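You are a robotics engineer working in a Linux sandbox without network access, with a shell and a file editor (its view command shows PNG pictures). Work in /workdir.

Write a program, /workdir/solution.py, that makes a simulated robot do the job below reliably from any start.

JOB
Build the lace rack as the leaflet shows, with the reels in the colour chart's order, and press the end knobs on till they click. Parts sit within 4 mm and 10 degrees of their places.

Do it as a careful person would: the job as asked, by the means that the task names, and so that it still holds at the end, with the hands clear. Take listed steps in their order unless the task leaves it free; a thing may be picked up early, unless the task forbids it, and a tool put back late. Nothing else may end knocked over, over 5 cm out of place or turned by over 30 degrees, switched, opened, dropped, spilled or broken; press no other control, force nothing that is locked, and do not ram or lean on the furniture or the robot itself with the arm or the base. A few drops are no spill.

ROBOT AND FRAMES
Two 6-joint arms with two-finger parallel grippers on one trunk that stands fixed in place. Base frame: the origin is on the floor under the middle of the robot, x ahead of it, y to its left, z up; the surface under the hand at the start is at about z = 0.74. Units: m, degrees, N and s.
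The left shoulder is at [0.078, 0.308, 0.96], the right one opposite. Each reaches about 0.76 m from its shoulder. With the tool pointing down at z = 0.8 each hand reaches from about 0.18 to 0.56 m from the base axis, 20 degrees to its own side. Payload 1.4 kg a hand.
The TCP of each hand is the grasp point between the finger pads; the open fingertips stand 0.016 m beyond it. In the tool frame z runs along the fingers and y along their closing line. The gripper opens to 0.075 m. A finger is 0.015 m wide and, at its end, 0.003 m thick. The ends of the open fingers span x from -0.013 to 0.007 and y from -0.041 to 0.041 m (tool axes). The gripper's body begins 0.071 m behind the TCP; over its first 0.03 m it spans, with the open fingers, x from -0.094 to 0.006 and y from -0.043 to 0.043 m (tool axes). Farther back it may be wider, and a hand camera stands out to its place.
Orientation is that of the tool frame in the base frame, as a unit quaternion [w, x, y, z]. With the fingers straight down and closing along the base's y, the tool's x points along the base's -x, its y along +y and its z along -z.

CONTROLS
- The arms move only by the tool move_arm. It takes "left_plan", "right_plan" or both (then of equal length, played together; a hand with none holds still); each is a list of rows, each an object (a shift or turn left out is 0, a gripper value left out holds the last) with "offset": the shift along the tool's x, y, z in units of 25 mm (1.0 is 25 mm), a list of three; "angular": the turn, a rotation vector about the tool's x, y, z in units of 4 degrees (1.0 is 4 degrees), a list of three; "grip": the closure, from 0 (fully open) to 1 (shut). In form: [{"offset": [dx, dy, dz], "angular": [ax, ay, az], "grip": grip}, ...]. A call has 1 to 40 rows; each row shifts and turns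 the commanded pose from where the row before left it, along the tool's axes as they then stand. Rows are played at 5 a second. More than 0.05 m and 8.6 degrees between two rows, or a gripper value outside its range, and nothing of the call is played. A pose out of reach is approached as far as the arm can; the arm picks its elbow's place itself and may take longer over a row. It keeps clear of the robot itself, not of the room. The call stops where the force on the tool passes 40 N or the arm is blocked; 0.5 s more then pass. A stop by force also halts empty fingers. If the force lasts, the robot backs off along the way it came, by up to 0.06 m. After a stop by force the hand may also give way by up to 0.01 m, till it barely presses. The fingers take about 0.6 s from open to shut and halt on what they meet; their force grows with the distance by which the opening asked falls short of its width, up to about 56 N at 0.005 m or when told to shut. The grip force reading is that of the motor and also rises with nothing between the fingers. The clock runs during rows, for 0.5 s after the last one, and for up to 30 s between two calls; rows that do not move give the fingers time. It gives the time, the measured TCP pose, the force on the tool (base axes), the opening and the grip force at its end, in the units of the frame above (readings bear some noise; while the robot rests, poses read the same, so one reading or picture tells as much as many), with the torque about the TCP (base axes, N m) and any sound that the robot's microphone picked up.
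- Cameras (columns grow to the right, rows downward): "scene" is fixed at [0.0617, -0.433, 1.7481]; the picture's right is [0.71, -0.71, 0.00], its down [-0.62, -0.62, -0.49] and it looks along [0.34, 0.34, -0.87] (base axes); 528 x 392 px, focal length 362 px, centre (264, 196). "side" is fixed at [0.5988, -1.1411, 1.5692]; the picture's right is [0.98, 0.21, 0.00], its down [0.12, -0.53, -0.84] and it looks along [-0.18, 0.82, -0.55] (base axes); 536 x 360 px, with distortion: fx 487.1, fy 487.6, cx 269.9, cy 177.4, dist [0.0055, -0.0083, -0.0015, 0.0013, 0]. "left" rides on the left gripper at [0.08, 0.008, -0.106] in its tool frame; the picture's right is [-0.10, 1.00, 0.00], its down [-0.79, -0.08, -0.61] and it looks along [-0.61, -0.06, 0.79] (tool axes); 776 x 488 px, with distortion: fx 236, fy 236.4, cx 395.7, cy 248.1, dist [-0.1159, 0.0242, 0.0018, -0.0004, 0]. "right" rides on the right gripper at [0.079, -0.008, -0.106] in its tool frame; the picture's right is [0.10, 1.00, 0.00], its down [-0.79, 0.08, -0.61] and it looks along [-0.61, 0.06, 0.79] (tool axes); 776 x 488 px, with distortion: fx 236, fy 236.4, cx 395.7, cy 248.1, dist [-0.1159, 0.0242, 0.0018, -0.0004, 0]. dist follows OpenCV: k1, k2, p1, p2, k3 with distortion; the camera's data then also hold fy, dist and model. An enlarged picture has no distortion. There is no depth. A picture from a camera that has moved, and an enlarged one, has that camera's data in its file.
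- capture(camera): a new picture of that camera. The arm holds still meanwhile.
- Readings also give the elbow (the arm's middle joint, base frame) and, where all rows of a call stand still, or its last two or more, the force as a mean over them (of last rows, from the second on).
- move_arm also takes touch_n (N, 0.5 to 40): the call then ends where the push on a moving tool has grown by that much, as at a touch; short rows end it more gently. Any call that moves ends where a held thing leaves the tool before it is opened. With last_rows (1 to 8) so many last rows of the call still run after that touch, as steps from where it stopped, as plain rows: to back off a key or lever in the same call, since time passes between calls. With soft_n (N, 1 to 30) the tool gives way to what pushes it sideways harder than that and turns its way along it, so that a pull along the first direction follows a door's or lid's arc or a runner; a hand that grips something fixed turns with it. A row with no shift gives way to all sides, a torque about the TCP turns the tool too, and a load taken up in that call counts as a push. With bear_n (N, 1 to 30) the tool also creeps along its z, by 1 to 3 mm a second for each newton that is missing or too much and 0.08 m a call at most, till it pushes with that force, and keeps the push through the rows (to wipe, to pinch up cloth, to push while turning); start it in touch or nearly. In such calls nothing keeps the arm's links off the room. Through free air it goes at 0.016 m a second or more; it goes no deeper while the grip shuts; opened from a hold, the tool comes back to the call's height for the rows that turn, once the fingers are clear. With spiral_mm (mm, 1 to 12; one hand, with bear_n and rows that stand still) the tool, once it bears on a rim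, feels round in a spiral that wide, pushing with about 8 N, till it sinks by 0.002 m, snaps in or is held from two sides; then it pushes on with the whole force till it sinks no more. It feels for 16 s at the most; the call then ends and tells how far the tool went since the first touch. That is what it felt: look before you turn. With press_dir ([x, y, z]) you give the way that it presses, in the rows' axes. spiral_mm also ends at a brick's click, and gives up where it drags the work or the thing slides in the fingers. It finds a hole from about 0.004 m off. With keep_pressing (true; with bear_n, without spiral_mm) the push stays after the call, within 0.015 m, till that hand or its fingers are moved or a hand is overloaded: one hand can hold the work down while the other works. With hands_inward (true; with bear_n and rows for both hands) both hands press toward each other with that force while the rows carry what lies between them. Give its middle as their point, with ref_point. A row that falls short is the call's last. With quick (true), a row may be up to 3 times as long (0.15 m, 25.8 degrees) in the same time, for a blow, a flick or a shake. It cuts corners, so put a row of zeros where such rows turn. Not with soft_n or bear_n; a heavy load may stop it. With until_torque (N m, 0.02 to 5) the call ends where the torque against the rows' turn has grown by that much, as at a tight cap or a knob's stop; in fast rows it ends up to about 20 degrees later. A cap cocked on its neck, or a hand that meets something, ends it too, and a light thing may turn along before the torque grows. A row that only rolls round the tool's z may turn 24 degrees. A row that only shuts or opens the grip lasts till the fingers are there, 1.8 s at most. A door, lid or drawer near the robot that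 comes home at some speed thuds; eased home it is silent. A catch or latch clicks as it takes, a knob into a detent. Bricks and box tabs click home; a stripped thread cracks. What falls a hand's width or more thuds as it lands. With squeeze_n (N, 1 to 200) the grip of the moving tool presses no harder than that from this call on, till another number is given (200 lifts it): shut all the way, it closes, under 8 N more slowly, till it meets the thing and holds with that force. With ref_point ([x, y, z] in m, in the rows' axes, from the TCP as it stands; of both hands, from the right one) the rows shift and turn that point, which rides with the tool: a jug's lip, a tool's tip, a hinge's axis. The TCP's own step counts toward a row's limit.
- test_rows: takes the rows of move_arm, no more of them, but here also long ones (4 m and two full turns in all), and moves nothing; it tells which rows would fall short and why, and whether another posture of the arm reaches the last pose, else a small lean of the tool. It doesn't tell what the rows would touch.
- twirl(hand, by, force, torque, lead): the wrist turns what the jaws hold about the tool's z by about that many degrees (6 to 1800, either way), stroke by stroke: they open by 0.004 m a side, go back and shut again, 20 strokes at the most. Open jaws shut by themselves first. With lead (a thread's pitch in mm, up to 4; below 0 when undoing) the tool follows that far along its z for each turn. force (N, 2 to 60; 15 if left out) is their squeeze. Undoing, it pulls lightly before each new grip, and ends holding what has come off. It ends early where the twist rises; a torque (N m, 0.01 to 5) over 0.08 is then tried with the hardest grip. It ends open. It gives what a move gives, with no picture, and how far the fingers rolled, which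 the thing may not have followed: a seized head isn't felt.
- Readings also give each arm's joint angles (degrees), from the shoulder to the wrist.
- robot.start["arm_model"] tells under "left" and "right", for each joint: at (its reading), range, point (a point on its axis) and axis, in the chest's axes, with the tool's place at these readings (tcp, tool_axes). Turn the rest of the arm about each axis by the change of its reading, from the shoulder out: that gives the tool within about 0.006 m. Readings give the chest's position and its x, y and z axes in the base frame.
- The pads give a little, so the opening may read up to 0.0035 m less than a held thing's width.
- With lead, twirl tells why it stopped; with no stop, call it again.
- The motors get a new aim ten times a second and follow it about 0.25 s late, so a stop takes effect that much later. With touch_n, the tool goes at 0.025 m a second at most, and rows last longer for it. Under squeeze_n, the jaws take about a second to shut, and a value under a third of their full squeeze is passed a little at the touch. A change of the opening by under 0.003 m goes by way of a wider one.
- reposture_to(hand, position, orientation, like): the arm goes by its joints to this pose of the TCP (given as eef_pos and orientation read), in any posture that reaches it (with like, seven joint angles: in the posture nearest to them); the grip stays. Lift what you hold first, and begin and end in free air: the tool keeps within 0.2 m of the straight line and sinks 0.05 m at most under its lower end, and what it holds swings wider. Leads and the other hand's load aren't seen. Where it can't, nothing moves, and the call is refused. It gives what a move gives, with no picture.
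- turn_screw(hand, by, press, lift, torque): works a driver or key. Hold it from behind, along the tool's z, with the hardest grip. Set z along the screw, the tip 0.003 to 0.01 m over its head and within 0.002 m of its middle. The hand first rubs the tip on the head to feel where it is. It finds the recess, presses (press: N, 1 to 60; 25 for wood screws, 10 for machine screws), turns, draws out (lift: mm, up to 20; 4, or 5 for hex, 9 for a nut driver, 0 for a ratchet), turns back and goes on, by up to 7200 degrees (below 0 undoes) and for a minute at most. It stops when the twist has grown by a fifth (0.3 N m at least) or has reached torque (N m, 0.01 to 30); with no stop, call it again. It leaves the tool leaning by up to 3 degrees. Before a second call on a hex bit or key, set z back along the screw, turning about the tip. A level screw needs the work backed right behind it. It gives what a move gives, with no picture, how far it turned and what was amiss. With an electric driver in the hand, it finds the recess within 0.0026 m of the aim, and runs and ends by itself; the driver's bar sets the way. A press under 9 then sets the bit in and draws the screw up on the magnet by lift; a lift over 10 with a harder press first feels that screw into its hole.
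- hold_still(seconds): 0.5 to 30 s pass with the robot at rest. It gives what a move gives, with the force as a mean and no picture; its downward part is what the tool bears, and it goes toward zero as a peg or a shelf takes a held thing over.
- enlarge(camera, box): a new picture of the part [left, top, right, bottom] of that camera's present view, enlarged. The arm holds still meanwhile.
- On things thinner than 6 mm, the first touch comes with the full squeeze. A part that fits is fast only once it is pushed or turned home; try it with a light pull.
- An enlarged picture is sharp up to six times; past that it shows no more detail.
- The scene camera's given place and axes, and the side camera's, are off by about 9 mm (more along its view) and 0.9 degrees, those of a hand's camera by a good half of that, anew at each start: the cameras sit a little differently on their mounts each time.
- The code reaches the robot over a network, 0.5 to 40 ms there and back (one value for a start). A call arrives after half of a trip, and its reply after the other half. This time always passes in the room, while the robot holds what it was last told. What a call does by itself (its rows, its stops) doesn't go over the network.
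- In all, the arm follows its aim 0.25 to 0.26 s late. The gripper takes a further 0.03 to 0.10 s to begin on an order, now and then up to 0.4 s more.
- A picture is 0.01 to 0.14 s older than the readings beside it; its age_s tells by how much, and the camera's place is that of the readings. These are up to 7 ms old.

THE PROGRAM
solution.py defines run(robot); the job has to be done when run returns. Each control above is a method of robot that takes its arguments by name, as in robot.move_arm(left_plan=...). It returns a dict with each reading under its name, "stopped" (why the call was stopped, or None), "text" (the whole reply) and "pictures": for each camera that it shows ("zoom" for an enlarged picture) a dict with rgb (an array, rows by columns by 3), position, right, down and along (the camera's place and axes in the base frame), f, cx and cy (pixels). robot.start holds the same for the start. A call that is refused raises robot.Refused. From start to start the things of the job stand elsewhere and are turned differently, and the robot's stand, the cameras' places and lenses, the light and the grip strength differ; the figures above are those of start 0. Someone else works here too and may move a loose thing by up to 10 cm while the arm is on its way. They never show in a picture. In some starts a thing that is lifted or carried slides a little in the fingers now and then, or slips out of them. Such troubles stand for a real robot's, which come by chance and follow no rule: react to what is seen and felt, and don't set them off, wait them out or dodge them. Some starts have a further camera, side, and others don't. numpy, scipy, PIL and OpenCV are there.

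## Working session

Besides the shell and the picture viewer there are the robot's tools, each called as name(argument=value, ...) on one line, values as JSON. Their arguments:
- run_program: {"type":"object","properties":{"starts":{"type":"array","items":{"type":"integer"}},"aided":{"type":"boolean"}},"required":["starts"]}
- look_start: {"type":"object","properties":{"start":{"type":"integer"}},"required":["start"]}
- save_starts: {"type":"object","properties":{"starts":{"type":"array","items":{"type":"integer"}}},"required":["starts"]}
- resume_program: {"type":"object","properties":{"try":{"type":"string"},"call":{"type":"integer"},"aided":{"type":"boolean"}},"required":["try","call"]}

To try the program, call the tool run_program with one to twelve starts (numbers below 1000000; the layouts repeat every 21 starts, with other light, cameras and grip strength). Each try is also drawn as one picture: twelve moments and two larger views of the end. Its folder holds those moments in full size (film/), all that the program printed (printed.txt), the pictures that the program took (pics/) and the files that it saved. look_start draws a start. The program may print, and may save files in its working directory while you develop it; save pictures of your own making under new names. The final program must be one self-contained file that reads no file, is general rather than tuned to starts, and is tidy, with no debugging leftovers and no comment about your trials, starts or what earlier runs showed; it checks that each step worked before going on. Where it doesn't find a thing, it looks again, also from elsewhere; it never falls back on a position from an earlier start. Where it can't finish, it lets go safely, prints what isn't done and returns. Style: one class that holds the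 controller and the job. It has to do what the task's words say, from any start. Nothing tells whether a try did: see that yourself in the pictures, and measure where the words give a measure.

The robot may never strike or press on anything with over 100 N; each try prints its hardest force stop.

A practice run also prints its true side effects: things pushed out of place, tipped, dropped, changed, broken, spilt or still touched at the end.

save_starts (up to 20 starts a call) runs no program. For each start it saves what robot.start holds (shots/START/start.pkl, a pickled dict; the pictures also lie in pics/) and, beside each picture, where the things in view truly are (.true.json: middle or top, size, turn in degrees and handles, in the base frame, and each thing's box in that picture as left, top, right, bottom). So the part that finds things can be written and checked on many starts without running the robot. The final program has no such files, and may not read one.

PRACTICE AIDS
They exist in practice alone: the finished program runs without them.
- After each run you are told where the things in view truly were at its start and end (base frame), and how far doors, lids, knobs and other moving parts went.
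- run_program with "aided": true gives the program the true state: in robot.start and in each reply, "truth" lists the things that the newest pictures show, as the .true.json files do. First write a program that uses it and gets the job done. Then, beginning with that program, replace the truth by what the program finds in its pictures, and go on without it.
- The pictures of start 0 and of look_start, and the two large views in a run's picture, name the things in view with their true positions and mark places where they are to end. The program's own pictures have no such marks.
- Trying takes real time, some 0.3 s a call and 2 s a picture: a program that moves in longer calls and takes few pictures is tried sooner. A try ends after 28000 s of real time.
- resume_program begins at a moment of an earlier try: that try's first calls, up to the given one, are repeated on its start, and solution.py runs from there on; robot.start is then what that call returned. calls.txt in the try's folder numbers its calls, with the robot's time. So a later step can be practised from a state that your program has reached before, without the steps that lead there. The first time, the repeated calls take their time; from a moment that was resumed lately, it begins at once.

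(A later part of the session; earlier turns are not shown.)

```bash
cd /workdir; ls; ls dev dev/src; wc -l dev/src/*.py dev/job.py; cat solution.py
```

```text
dev
pics
runs
shots
solution.py
start0
dev:
__pycache__
a.py
a1.py
a2.py
a3.py
a4.py
a5.py
a6.py
build.py
cal.py
cal2.py
cal3.py
cam.py
cand.py
d1.py
d2.py
dbg.py
e1.py
e2.py
ed.py
edge.py
f1.py
f2.py
f3.py
job.py
job_prev.py
k1.py
kin.py
kin2.py
lib0.py
lib1.py
m1.py
m10.py
m11.py
m12.py
m13.py
m14.py
m15.py
m16.py
m17.py
m18.py
m2.py
m3.py
m4.py
m5.py
m6.py
m7.py
m8.py
m9.py
mock.py
mods.py
mont.py
p1.py
p2.py
p3.py
r1.py
r2.py
r3.py
rch.py
rch2.py
src
src_021
src_022
src_old
sv.py
sv2.py
sv3.py
sv4.py
t1.py
t2.py
z1.py
z2.py
z3.py
z4.py
z5.py

dev/src:
10_geom.py
20_belief.py
30_motion.py
40_find.py
50_job.py
   635 dev/src/10_geom.py
   253 dev/src/20_belief.py
   155 dev/src/30_motion.py
   211 dev/src/40_find.py
   593 dev/src/50_job.py
  1847 dev/job.py
  3694 total
import sys; sys.path.insert(0,'/workdir/dev')
from dbg import *
def run(robot):
    s=Dbg(robot)
    try: s.build()
    except Exception: s.say('CRASH',traceback.format_exc()); print(traceback.format_exc()[-600:])
```

```bash
cd /workdir/dev; cat src/50_job.py
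```

```text
    # ------------------------------------------------------------ taking and letting go

    def note(self, *words):
        pass

    def ease(self, hand, tool, points, solids):
        """How comfortable a tool pose is: below 0 it is out of reach or hits something."""
        reach = leeway(self.joints_for(hand, tool)) / 15
        free = room(hand, tool, points, solids) / (8 * MM) if reach > -0.6 else reach
        tried = sum(norm(gap(tool, stop) * [1, 1, 1, 0.3, 0.3, 0.3]) < 0.09 for stop in self.arms[hand].blocked)
        return min(reach, free, 1) * (1.2 + 0.15 * min(abs(reach), 2) - 0.4 * tool[2, 2]) - 0.4 * tried

    def best_turn(self, hand, name, frames, hold, width, touching=()):
        """The turn of a part in itself with which a hold is easiest at all these poses, and its ease."""
        points, solids = finger_shape(width).skin, self.obstacles([name, *touching])
        eases = [min(self.ease(hand, frame @ turn @ hold, points, solids) for frame in frames) for turn in turns(name)]
        return turns(name)[int(np.argmax(eases))], max(eases)

    def best_hold(self, hand, name, options, frame=None):
        """The ease, tool pose and width of the first hold that is easy on a part, or else of the easiest."""
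        frame, found = self.where(name) if frame is None else frame, []
        for hold, width in options:
            turn, ease = self.best_turn(hand, name, [frame, above(frame, 65 * MM)], hold, min(width + 20, 75) * MM)
            found.append((ease, turn @ hold, width * MM))
            if ease > 0.9:
                break
        return max(found, key=lambda each: each[0])

    def look_wider(self, hand, name):
        """Looks once more for a part that has not shown at its place, and else counts it as lost."""
        self.note('  LOOK WIDER', name)
        self.allow_shift(name)
        view = self.close_up(hand, [name], 30)
        if not self.measure(view, name, 0.5):
            self.lose(name)
        if name in REELS:
            self.check_colour(view, name)

    def take(self, hand, name, grasp, width):
        """Comes down on a part, looking twice, and shuts the fingers on it."""
        self.grip(hand, width + 20 * MM)
        self.travel(hand, above(self.where(name), 65 * MM) @ grasp)
        view = self.close_up(hand, [name])
        if name in RODS:
            self.check_lie(view, name, [self.where(name) @ spin(Z, 180)])
        if not self.measure(view, name):
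            if name in KNOBS + REELS:
                self.check_lie(view, name, [on_table((*self.where(name)[:2, 3], yaw * DEG)) @ rest
                                            for rest in rests(name) for yaw in range(0, 360, 20)])
            self.look_wider(hand, name)
        elif name in REELS:
            self.check_colour(view, name)
        self.line(hand, above(self.where(name), 25 * MM) @ grasp)
        if not self.look(hand, [name]):
            self.look_wider(hand, name)
        self.line(hand, self.where(name) @ grasp, 8 * MM)
        self.settle(hand, self.where(name) @ grasp, within=2 * MM)
        self.note('at grasp', name, gap(self.where(name) @ grasp, self.where(hand)))
        if abs(self.grip(hand, 0) - width + MM) > 4.5 * MM:
            self.note('BAD WIDTH', self.arms[hand].width)
            self.lose(name)

    def pick(self, hand, name, options=None):
        """Takes a part and lifts it."""
        arm = self.arms[hand]
        if name not in self.known:
            self.search(name)
        ease, grasp, width = self.best_hold(hand, name, options or holds(name))
        self.note('PICK', name, hand, ease)
        if ease < -0.5:
            self.known.discard(name)
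            raise Trouble('the %s hand cannot get at the %s' % (hand, name))
        self.take(hand, name, grasp, width)
        arm.held, arm.origin = name, self.where(name)
        self.attach(name, hand, inv(grasp), np.array([1, 0, 1, 0, 1, 0]))
        self.loosen(name, spread((1, 0.5, 1), (1.5, 2.5, 1.5)), self.where(hand))
        self.line(hand, above(self.where(name), 45 * MM) @ self.where(hand, name), 10 * MM)
        self.check_hold(hand)

    def tool_for(self, hand, parent, local):
        """The tool pose that puts the held part at a pose in a parent's axes."""
        return self.where(parent) @ local @ self.where(hand, self.arms[hand].held)

    def turn_for(self, hand, parent, places, touching=()):
        """The turn of the held part in itself that is easiest for the arm at these places, and its ease."""
        arm = self.arms[hand]
        frames = [self.where(parent) @ place for place in places]
        return self.best_turn(hand, arm.held, frames, self.where(hand, arm.held), arm.width, touching)

    def let_go(self, hand, parent, doubt, more=20 * MM):
        """Opens the fingers by so much, and leaves the held part to a parent."""
        arm = self.arms[hand]
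        name, arm.held, arm.way_out = arm.held, None, None
        self.attach(name, parent)
        self.loosen(name, doubt)
        self.grip(hand, arm.width + more)

    def withdraw(self, hand, far=45 * MM):
        """Draws an empty hand back along its fingers."""
        if hand == 'left':
            self.steadied = None
        if self.arms[hand].shut:
            self.grip(hand, self.arms[hand].width + 20 * MM)
        self.line(hand, self.where(hand) @ pose(-far * Z))

    def set_down(self, hand, frame):
        """Puts what a hand holds down at this pose."""
        name = self.arms[hand].held
        turn = self.turn_for(hand, None, [frame, above(frame, 45 * MM)])[0]
        self.travel(hand, self.tool_for(hand, None, above(frame, 45 * MM) @ turn))
        self.look(hand, ['base', name])
        self.lead_to(hand, None, pose(-2 * MM * Z) @ frame @ turn, push=0)
        self.let_go(hand, None, spread(1, 1))
        self.put(name, None, frame, spread((3, 3, 0.5), (0.2, 0.2, 2)), pose(frame[:3, 3]))
        self.line(hand, above(frame, 50 * MM) @ self.where(hand, name))
        if not self.look(hand, [name]):
            self.lose(name)

    def clear_hands(self):
        """Takes both hands out of the work, puts back what they hold, and parks them."""
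        for hand in ('right', 'left'):
            arm = self.arms[hand]
            try:
                if arm.held and arm.width < 2 * MM:
                    self.known.discard(arm.held)
                    self.let_go(hand, None, spread(0, 0))
                if arm.held:
                    if arm.way_out is not None:
                        self.line(hand, arm.way_out, 8 * MM, 0)
                    self.set_down(hand, arm.origin)
                elif self.where(hand)[2, 3] < TABLE + 0.19:
                    self.withdraw(hand)
            except Trouble as trouble:
                print('while clearing the %s hand: %s' % (hand, trouble))
            if not arm.held:
                self.park(hand)

    def confirm(self, name, names):
        """Looks at a part on the rack, from other sides if need be. Where it does not show, it counts as lost."""
        for side in (None, (30, 15), (70, 25), (-5, 25)):
            if side:
                self.note('  UNSEEN', name)
                self.watch('right', self.where(name)[:3, 3], *side, 0.26)
            if name in self.look('right', names):
                return
        self.lose(name)

    def miss(self, name, parent, local, point=(0, 0, 0)):
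        """How far a point of a part is from where the pose local would put it, in the parent's axes."""
        return apply(self.where(name, parent), np.array(point)) - apply(local, np.array(point))

    def lead_to(self, hand, parent, local, pace=8 * MM, push=None):
        """Moves the held part straight to a pose in a parent's axes."""
        tool = self.tool_for(hand, parent, local)
        if leeway(self.joints_for(hand, tool)) < -4:
            raise Trouble('the %s hand cannot bring the %s to its place' % (hand, self.arms[hand].held))
        self.line(hand, tool, pace, push)

    def bring(self, hand, parent, local):
        """Carries the held part to a pose before its place, which is also its way out of there."""
        self.travel(hand, self.tool_for(hand, parent, local))
        self.arms[hand].way_out = self.where(hand)

    def line_up(self, hand, parent, local, point, across, within):
        """Corrects until the held part's leading point is in line."""
        for _ in range(4):
            self.lead_to(hand, parent, local)
            miss = self.miss(self.arms[hand].held, parent, local, point)
            self.note('  line up', miss / MM)
            if norm(miss * across) < within:
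                break

    def circle(self, hand, parent, local, radii):
        """Leads the held part once round a pose for each radius in mm, across the parent's x axis."""
        tools = [self.tool_for(hand, parent, pose(radius * MM * np.array([0, np.cos(angle), np.sin(angle)])) @ local)
                 for radius in radii for angle in np.arange(10) * np.pi / 5]
        self.play(hand, [self.joints_for(hand, tool) for tool in tools], 0)

    def feel_in(self, hand, parent, at, depth, point=(0, 0, 0)):
        """Pushes the held part lightly to a depth in mm, and tells whether it gets there.

        Where it meets a rim instead, it feels round on that in ever wider circles.
        """
        name, found, short = self.arms[hand].held, np.zeros(3), 0
        for radius in (0, 3, 4.5, 6, 7.5, 9):
            if radius:
                self.circle(hand, parent, at(depth - short + 6), [radius])
                found = self.miss(name, parent, at(0), point) * (Y + Z)
            self.lead_to(hand, parent, pose(found) @ at(depth), 4 * MM, 0)
            short = abs(self.miss(name, parent, at(depth), point)[0]) / MM
            self.note('by joints', depth, radius, found / MM, self.miss(name, parent, at(0), point) / MM)
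            if short < 5:
                self.local[name] = self.local[name] @ pose(-found @ at(0)[:3, :3])
                return True
        return False

    # ------------------------------------------------------------ making room

    def move_knob(self, name, wish, way=None):
        """Stands a knob near a wished place: clear of the base's way, or else where it can be taken for pressing."""
        hand = max(SIDE, key=lambda hand: self.best_hold(hand, name, holds(name))[0])
        self.park(OTHER[hand])
        self.pick(hand, name)
        places = lattice(np.arange(max(self.edge / MM + 25, 260), 540, 15), np.arange(-300, 560, 15), [TABLE / MM])
        places = places[distance(places + 3 * MM * Z, self.solids([name])) > 30 * MM]
        if way is not None:
            places = places[[room_round_base(way, place[None]).min() > 40 * MM for place in places]]
        best = 0, None
        for place in places[np.argsort(norm(places[:, :2] - wish, axis=1))[:60]]:
            frame = pose(place) @ rests(name)[0]
            ease = self.turn_for(hand, None, [frame, pose(45 * MM * Z) @ frame])[1]
            if way is None and ease > best[0]:
                ease = min(ease, self.best_hold('right', name, PRESSING_HOLDS, frame)[0])
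            best = max(best, (ease, frame), key=lambda each: each[0])
            if ease > 0.9:
                break
        if best[1] is None:
            raise Trouble('there is no room for the %s' % name)
        self.note('knob to', best[1][:2, 3] / MM, best[0])
        self.set_down(hand, best[1])
        self.park(hand)

    def drag_base(self, way):
        """Slides the base along a way as far as one grip on its wall allows, bearing a part of its weight."""
        def span(option):
            free = np.array([leeway(self.joints_for(option[0], on_table(spot) @ option[1])) for spot in way] + [0])
            count = int(np.argmax(free < 8))
            return count + free[:count].min(initial=20) / 21

        def left_to(spot):
            move = spot - spot_of(self.where('base'))
            return np.r_[move[:2], ((move[2] + np.pi) % (2 * np.pi) - np.pi) * radius]

        hand, hold, width = max(((hand, *hold) for hold in holds('base') for hand in SIDE), key=span)
        count, radius, drag = int(span((hand, hold))), 0.11, 6
        if count < 2:
            raise Trouble('the base is out of reach')
        self.note('DRAG', hand, count, len(way))
        self.park(OTHER[hand])
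        self.take(hand, 'base', hold, width * MM)
        self.attach('base', hand, inv(hold), np.array([1, 0, 1, 0, 1, 0]))
        try:
            for spot in [*way[2:count - 1:2], way[count - 1], way[count - 1]]:
                move = left_to(spot)
                if norm(move) < 6 * MM:
                    continue
                force = drag * unit(move) * [1, 1, 0] + 13 * Z
                lever = apply(self.where('base'), -10 * MM * X) - self.where(hand)[:3, 3]
                push = np.r_[force, np.cross(lever, force) + drag * unit(move)[2] * radius * Z]
                reply = self.line(hand, on_table(spot) @ self.where(hand, 'base'), 6 * MM, push)
                drag = np.clip(drag + 120 * left_to(spot) @ unit(move), 1, 15)
                self.note('  dragged', move / MM, left_to(spot) / MM, float(drag), gap(on_table(spot_of(self.where('base'))), self.where('base')), reply[hand + '_force'], self.arms[hand].width, self.arms[hand].joints / DEG)
                if self.arms[hand].width > (width + 4) * MM or self.where('base')[2, 3] > TABLE + 11 * MM:
                    break
            self.line(hand, on_table(spot_of(self.where('base'))) @ self.where(hand, 'base'), 3 * MM, 0)
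            self.note('  eased', self.arms[hand].joints / DEG, (inverse(hand, self.arms[hand].command) - self.arms[hand].joints) / DEG)
        finally:
            self.put('base', None, on_table(spot_of(self.where('base'))), spread((8, 8, 0.5), (0.2, 0.2, 4)))
        self.withdraw(hand, 90 * MM)
        self.check_base(hand)

    def check_base(self, hand):
        self.watch(hand, self.where('base')[:3, 3], -30 * SIDE[hand], 15, 0.36)
        if not self.look(hand, ['base']):
            self.lose('base')
        self.true('base')

    # ------------------------------------------------------------ the steps

    def place_base(self):
        """Brings the base to where both hands can work on it."""
        for _ in range(12):
            if 'base' not in self.known:
                self.search('base')
            way = plan_slide(spot_of(self.where('base')), self.outline(['upright', *CRADLES, *RODS, *REELS]),
                             self.outline(KNOBS), self.edge)
            self.note('WAY', len(way), way[0] * [1000, 1000, 1 / DEG], way[-1] * [1000, 1000, 1 / DEG])
            if len(way) == 1:
                return
            blocking = [knob for knob in KNOBS if room_round_base(way, self.outline([knob])).min() < 12 * MM]
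            if blocking:
                self.move_knob(blocking[0], self.where(blocking[0])[:2, 3], way)
            else:
                self.drag_base(way)
        raise Trouble('the base does not get to its place')

    def seat_upright(self):
< truncated lines 289-312 >
...ote('MISSED SLOT', gap(home, self.where('upright', 'base')))
            self.lead_to('left', 'base', at(5, 22, 3))
        else:
            raise Trouble('the upright does not go into the slot')
        self.lead_to('left', 'base', home, push=-15 * Z)
        self.line('left', self.where('left'), push=0)
        self.let_go('left', 'base', spread(1, 1))
        self.put('upright', 'base', home, spread(0.4, 0.3))
        self.line('left', pose(80 * MM * Z) @ self.where('left'))
        self.confirm('upright', both)
        self.true('upright')

    def rock_upright(self):
        """Notes that the upright may lean otherwise in its slot than before."""
        self.loosen('upright', spread((0.3, 0.2, 0.1), (0.1, 1, 0.1)))

    def hang_rod(self, level, depth, sag=0):
        """Notes that a rod lies this deep in its hole, where it has some play."""
        hole = pose(HOLES[level])
        self.put(RODS[level], 'upright', hole @ spin(Y, sag) @ pose((depth - BOARD_HALF - ROD_HALF) * X),
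                 spread((2.5, 0.3, 0.4), (0.1, 1.5, 1.5)), self.where('upright') @ hole)

    def take_head(self, rod, tilt):
        """Grips the head of a rod in the upright from behind, with the fingers clear of the board."""
        corner = 6 * np.cos(tilt * DEG) + 16 * np.sin(tilt * DEG)
        hold = downward(np.array([-51.5 - corner, 0, 4]) * MM, 180, -tilt)
        self.grip('left', 40 * MM)
        grasp = self.best_turn('left', rod, [self.where(rod)], hold, 40 * MM, ['upright'])[0] @ hold
        near = self.where(rod) @ pose((-12 * MM, 0, 12 * MM)) @ grasp
        if norm(gap(self.where('left'), near)[:3]) > 0.1 or abs(self.where('left', rod)[1, 3]) > 20 * MM:
            self.travel('left', self.where(rod) @ pose((-35 * MM, 0, 35 * MM)) @ grasp)
        self.line('left', near)
        self.rock_upright()
        seen = rod in self.look('left', ['upright', rod])
        if not seen:
            self.note('UNSEEN HEAD', rod)
            cover = self.cover.copy()
            self.loosen(rod, 15 * MM * np.eye(6)[0])
            seen = self.measure(self.close_up('left', [rod], 30), rod, 0.55)
            if not seen:
                self.cover = cover
        self.line('left', self.where(rod) @ grasp, 8 * MM)
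        self.settle('left', self.where(rod) @ grasp)
        self.note('head', gap(self.where(rod) @ grasp, self.where('left')))
        if abs(self.grip('left', 0) - 19 * MM) > 4 * MM:
            self.note('BAD WIDTH', self.arms['left'].width)
            if not seen and self.where(rod, 'upright')[0, 3] < 0:
                self.lose(rod)
            raise Trouble('the fingers missed the head of the %s' % rod)

    def steady(self, rod):
        """Has the left hand hold a rod by its head, so that it is not pushed out."""
        if self.steadied != rod:
            if self.steadied:
                self.withdraw('left')
            self.take_head(rod, 55)
            self.steadied = rod

    def start_rod(self, level):
        """Takes a rod by its shaft and starts it in its hole."""
        def at(depth):
            return pose(HOLES[level] + (depth * MM - BOARD_HALF - ROD_HALF) * X) @ turn

        rod, tip, turn = RODS[level], ROD_HALF * X, np.eye(4)
        self.pick('left', rod)
        turn = self.turn_for('left', 'upright', [at(-40), at(38)])[0]
        self.watch('right', apply(self.where('upright'), HOLES[level] - 0.04 * X), 50, 30, 0.36)
        self.bring('left', 'upright', at(-60))
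        for _ in range(4):
            self.check_hold('left')
            self.look('left', ['upright', 'base'])
            self.note('tip', self.miss(rod, 'upright', at(0), tip) / MM)
            self.look('right', ['upright', 'base'])
            self.look('right', [rod])
            self.note('tip', self.miss(rod, 'upright', at(0), tip) / MM)
            self.lead_to('left', 'upright', at(-12))
            self.look('left', ['upright', 'base'])
            self.note('tip', self.miss(rod, 'upright', at(0), tip) / MM)
            self.line_up('left', 'upright', at(-4), tip, Y + Z, 1.2 * MM)
            if all(self.feel_in('left', 'upright', at, depth, tip) for depth in (20, 38)):
                break
            self.note('MISSED HOLE')
            self.lead_to('left', 'upright', at(-12), push=0)
            self.lead_to('left', 'upright', at(-60))
            self.loosen(rod, spread((1.5, 0.5, 2), (0, 2, 0.5)), self.where('left'))
            self.rock_upright()
        else:
            raise Trouble('the %s does not go into its hole' % rod)
        depth = self.miss(rod, 'upright', at(0))[0]
        self.let_go('left', 'upright', spread(1, 1), 34 * MM)
        self.hang_rod(level, depth, -3)

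    def push_home(self, level, ways):
        """Pushes a rod, held by its head, through these depths in mm and home, lets go and looks."""
        def at(depth):
            return pose(HOLES[level] + (depth * MM - BOARD_HALF - ROD_HALF) * X)

        rod = RODS[level]
        hold = self.where('left', rod)
        try:
            for depth, push in [(depth, 0) for depth in ways] + [(115, 1), (114, 2.5), (114, 0)]:
                reply = self.line('left', self.where('upright') @ at(depth) @ hold, 8 * MM, push * self.where('upright')[:3, 0])
                self.note('pushed', depth, gap(at(depth) @ hold, self.where('left', 'upright')), reply['left_force'])
        finally:
            self.hang_rod(level, min((self.where('left', 'upright') @ inv(hold))[0, 3] - at(0)[0, 3], 114 * MM))
        self.withdraw('left')
        self.rock_upright()
        self.look('left', ['upright', rod])
        if self.miss(rod, 'upright', at(114))[0] < -2.5 * MM:
            raise Trouble('the %s is not home' % rod)
        self.note('home', gap(at(114), self.where(rod, 'upright')))
        self.true(rod)

    def fit_rod(self, level):
        """Starts a rod in its hole, takes it again by its head and pushes it home."""
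        rod = RODS[level]
        if self.parent[rod] != 'upright' or rod not in self.known:
            self.start_rod(level)
        self.take_head(rod, 35)
        self.push_home(level, [(self.where(rod, 'upright')[0, 3] + BOARD_HALF + ROD_HALF) / MM + 2, 110])

    def thread_reel(self, level, count):
        """Threads a reel on a rod, as far as the fingers allow; they push the reel before it home."""
        def at(depth):
            return pose((ROD_HALF + REEL_HALF - depth * MM) * X) @ turn

        rod, name, turn, depth = RODS[level], CHART[level][count], np.eye(4), 85 - 18 * count - 8
        self.pick('right', name)
        turn, ease = self.turn_for('right', rod, [at(-25), at(depth)], ['upright', rod, *CHART[level]])
        self.note('ease', ease)
        self.bring('right', rod, at(-25))
        self.steady(rod)
        for _ in range(3):
            self.check_hold('right')
            self.rock_upright()
            self.loosen(rod, spread((1, 0, 0), (0, 1, 0.7)), self.where('upright') @ pose(HOLES[level]))
            self.look('right', ['upright', rod])
            self.note('bore', self.miss(name, rod, at(0)) / MM)
            self.lead_to('right', rod, at(-12))
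            for hand in SIDE:
                self.look(hand, [rod, name])
                self.note('bore', hand, self.miss(name, rod, at(0)) / MM)
            self.line_up('right', rod, at(-4), (0, 0, 0), Y + Z, 1.2 * MM)
            if self.feel_in('right', rod, at, 22):
                break
            self.note('MISSED ROD')
            self.lead_to('right', rod, at(-25), push=0)
        else:
            raise Trouble('the %s reel does not go on its rod' % name)
        self.lead_to('right', rod, at(depth), 8 * MM, 0)
        self.note('by joints', self.miss(name, rod, at(depth)) / MM)
        self.let_go('right', rod, spread(2, 3), 7.5 * MM)
        self.withdraw('right', 35 * MM)
        for i, reel in enumerate(CHART[level][:count + 1]):
            along = 85 - 18 * i - 8 * (i == count)
            self.put(reel, rod, pose((ROD_HALF + REEL_HALF - along * MM, 0, -1.2 * MM)), spread((3, 0.7, 0.7), 3))
        self.rock_upright()
        self.confirm(name, ['upright', *CHART[level][count::-1], rod])
        self.note('  on rod', np.array([self.where(reel, 'upright')[0, 3] for reel in CHART[level][:count + 1]]) / MM, self.where(rod, 'upright')[0, 3] / MM)

    def press_knob(self, level):
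        """Starts a knob on a rod and presses it on till it snaps, against the other hand on the rod's head."""
        def at(depth, up=0):
            return pose((ROD_HALF + KNOB_HALF - depth * MM, 0, up * MM)) @ spin(Z, 180) @ turn

        def squeeze(force, rows):
            self.send(**{hand: self.rows_along(hand, [joints[hand]] * rows, force * SIDE[hand] * along) for hand in SIDE})

        rod, name, last, turn = RODS[level], KNOBS[level], CHART[level][-1], np.eye(4)
        if self.steadied:
            self.withdraw('left')
        self.park('left')
        if name not in self.known:
            self.search(name)
        if self.best_hold('right', name, PRESSING_HOLDS)[0] < 0.6:
            self.move_knob(name, apply(self.where('base'), np.array([0.135, -0.08, 0]))[:2])
        self.pick('right', name, PRESSING_HOLDS)
        turn, ease = self.turn_for('right', rod, [at(-45, 26), at(-30), at(13)], [rod, last])
        self.note('ease', ease)
        self.bring('right', rod, at(-45, 26))
        self.steady(rod)
        self.arms['right'].way_out = self.tool_for('right', rod, at(-35))
        for _ in range(3):
            self.lead_to('right', rod, at(-20, 26))
            self.check_hold('right')
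            self.rock_upright()
            self.loosen(rod, spread((1, 0, 0), (0, 1, 0.7)), self.where('upright') @ pose(HOLES[level]))
            self.look('left', ['upright', rod, name, last])
            self.look('right', ['upright', 'base', last, rod])
            self.look('right', [last, rod, name], apply(self.where(rod), hoops([65], 38)))
            self.note('knob', self.miss(name, rod, at(0)) / MM, gap(at(-20, 26), self.where(name, rod)))
            self.lead_to('right', rod, at(-10))
            self.look('right', ['upright', name, last])
            self.note('knob', self.miss(name, rod, at(0)) / MM)
            self.line_up('right', rod, at(-4), KNOB_HALF * X, Y + Z, 1 * MM)
            self.heard = ''
            self.lead_to('right', rod, at(13), 4 * MM, 0)
            self.note('by joints', self.miss(name, rod, at(0)) / MM)
            joints = {'left': self.arms['left'].joints, 'right': self.joints_for('right', self.tool_for('right', rod, at(13)))}
            along = self.where(rod)[:3, 0]
            for force in (3, 6, 9, 13, 17):
                if 'snap' not in self.heard and 'click' not in self.heard:
                    squeeze(force, 4)
                    self.note('press', force, self.miss(name, rod, at(0)) / MM, self.where('left', rod)[:3, 3] / MM)
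            squeeze(0, 8)
            if 'snap' in self.heard or 'click' in self.heard:
                break
            self.note('NO SNAP')
            self.lead_to('right', rod, at(-20), 5 * MM, 0)
        else:
            raise Trouble('the %s does not snap on' % name)
        self.let_go('right', rod, spread(2, 2))
        self.put(name, rod, at(10), spread((2, 0.5, 0.5), 1))
        self.withdraw('right', 40 * MM)

    def finish_rod(self, level):
        """Pushes a rod home again, since its knob has pressed it back, and looks at the knob."""
        self.steady(RODS[level])
        self.push_home(level, [])
        self.watch('right', apply(self.where(RODS[level]), ROD_HALF * X), 30, 15, 0.2)
        self.confirm(KNOBS[level], ['upright', KNOBS[level], CHART[level][-1]])
        self.note('knob at', self.where(KNOBS[level], 'upright')[:3, 3] / MM, self.where(KNOBS[level], RODS[level])[:3, 3] / MM)

    def straighten(self):
        """Rocks the upright back with a fingertip on its top, so that its foot slides to the slot's front wall.

        With its foot there it stands straight under the weight of the reels.
        """
        def on_top(lean):
            return self.where('base') @ pose((SLOT, 0, PLATE + 10 * MM)) @ spin(Y, lean) @ pose(-10 * MM * Z) @ touch

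        self.park('right')
        self.grip('left', 0)
        touches = [downward((4 * MM, 75 * MM, 168 * MM), yaw, tilt) @ pose((-3 * MM, 0, -16 * MM))
                   for yaw in (0, 30, 60, 90) for tilt in (10, 25, 40)]
        touch = max(touches, key=lambda each: self.ease('left', self.where('upright') @ each, self.skin('left'),
                                                        self.obstacles(['upright', *CHART[2]])))
        for attempt in range(4):
            self.watch('left', apply(self.where('upright'), 60 * MM * Z), -30, 20, 0.36)
            self.rock_upright()
            if len(self.look('left', ['base', 'upright'])) < 2:
                raise Trouble('the rack does not show')
            lean = gap(pose((SLOT, 0, PLATE)), self.where('upright', 'base'))[4] / DEG
            self.note('lean', lean)
            self.true('upright')
            if lean < 1.2 or attempt == 3:
                return
            self.travel('left', pose(30 * MM * Z) @ on_top(lean))
            self.look('left', ['upright'])
            back = -self.where('base')[:3, 0]
            for to, push in ((lean, 0 * Z), (lean, -7 * Z), (-3, (3 + attempt) * back - 7 * Z), (-0.8, -7 * Z), (-0.8, 0 * Z)):
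                reply = self.line('left', on_top(to), 3 * MM, push)
                self.note('  rocked', to, (self.where('left', 'base') - inv(self.where('base')) @ on_top(to))[:3, 3] / MM, reply['left_force'])
            self.line('left', pose(40 * MM * Z) @ self.where('left'))
            self.put('upright', 'base', pose((SLOT, 0, PLATE)), spread(0.5, (0.2, 1, 0.3)))

    def build(self):
        """Does the leaflet's steps in their order, and tries each again where it fails."""
        steps = [('finding the parts', self.survey), ('the upright', self.seat_upright)]
        steps += [('the ' + rod, self.fit_rod, level) for level, rod in enumerate(RODS)]
        steps += [('the %s reel' % reel, self.thread_reel, *divmod(i, 4)) for i, reel in enumerate(REELS)]
        for level, knob in enumerate(KNOBS):
            steps += [('the ' + knob, self.press_knob, level), ('checking the ' + knob, self.finish_rod, level)]
        steps += [('setting the upright straight', self.straighten)]
        failures = 0
        while steps and failures < 8:
            title, step, *arguments = steps[0]
            self.note('STEP', title)
            try:
                step(*arguments)
                steps, failures = steps[1:], 0
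            except Trouble as trouble:
                print('%s: %s' % (title, trouble))
                self.note('TROUBLE', trouble)
                failures += 1
                self.clear_hands()
        self.clear_hands()
        print('Not done: ' + ', '.join(step[0] for step in steps) if steps else 'The lace rack is built.')


def run(robot):
    LaceRack(robot).build()
```

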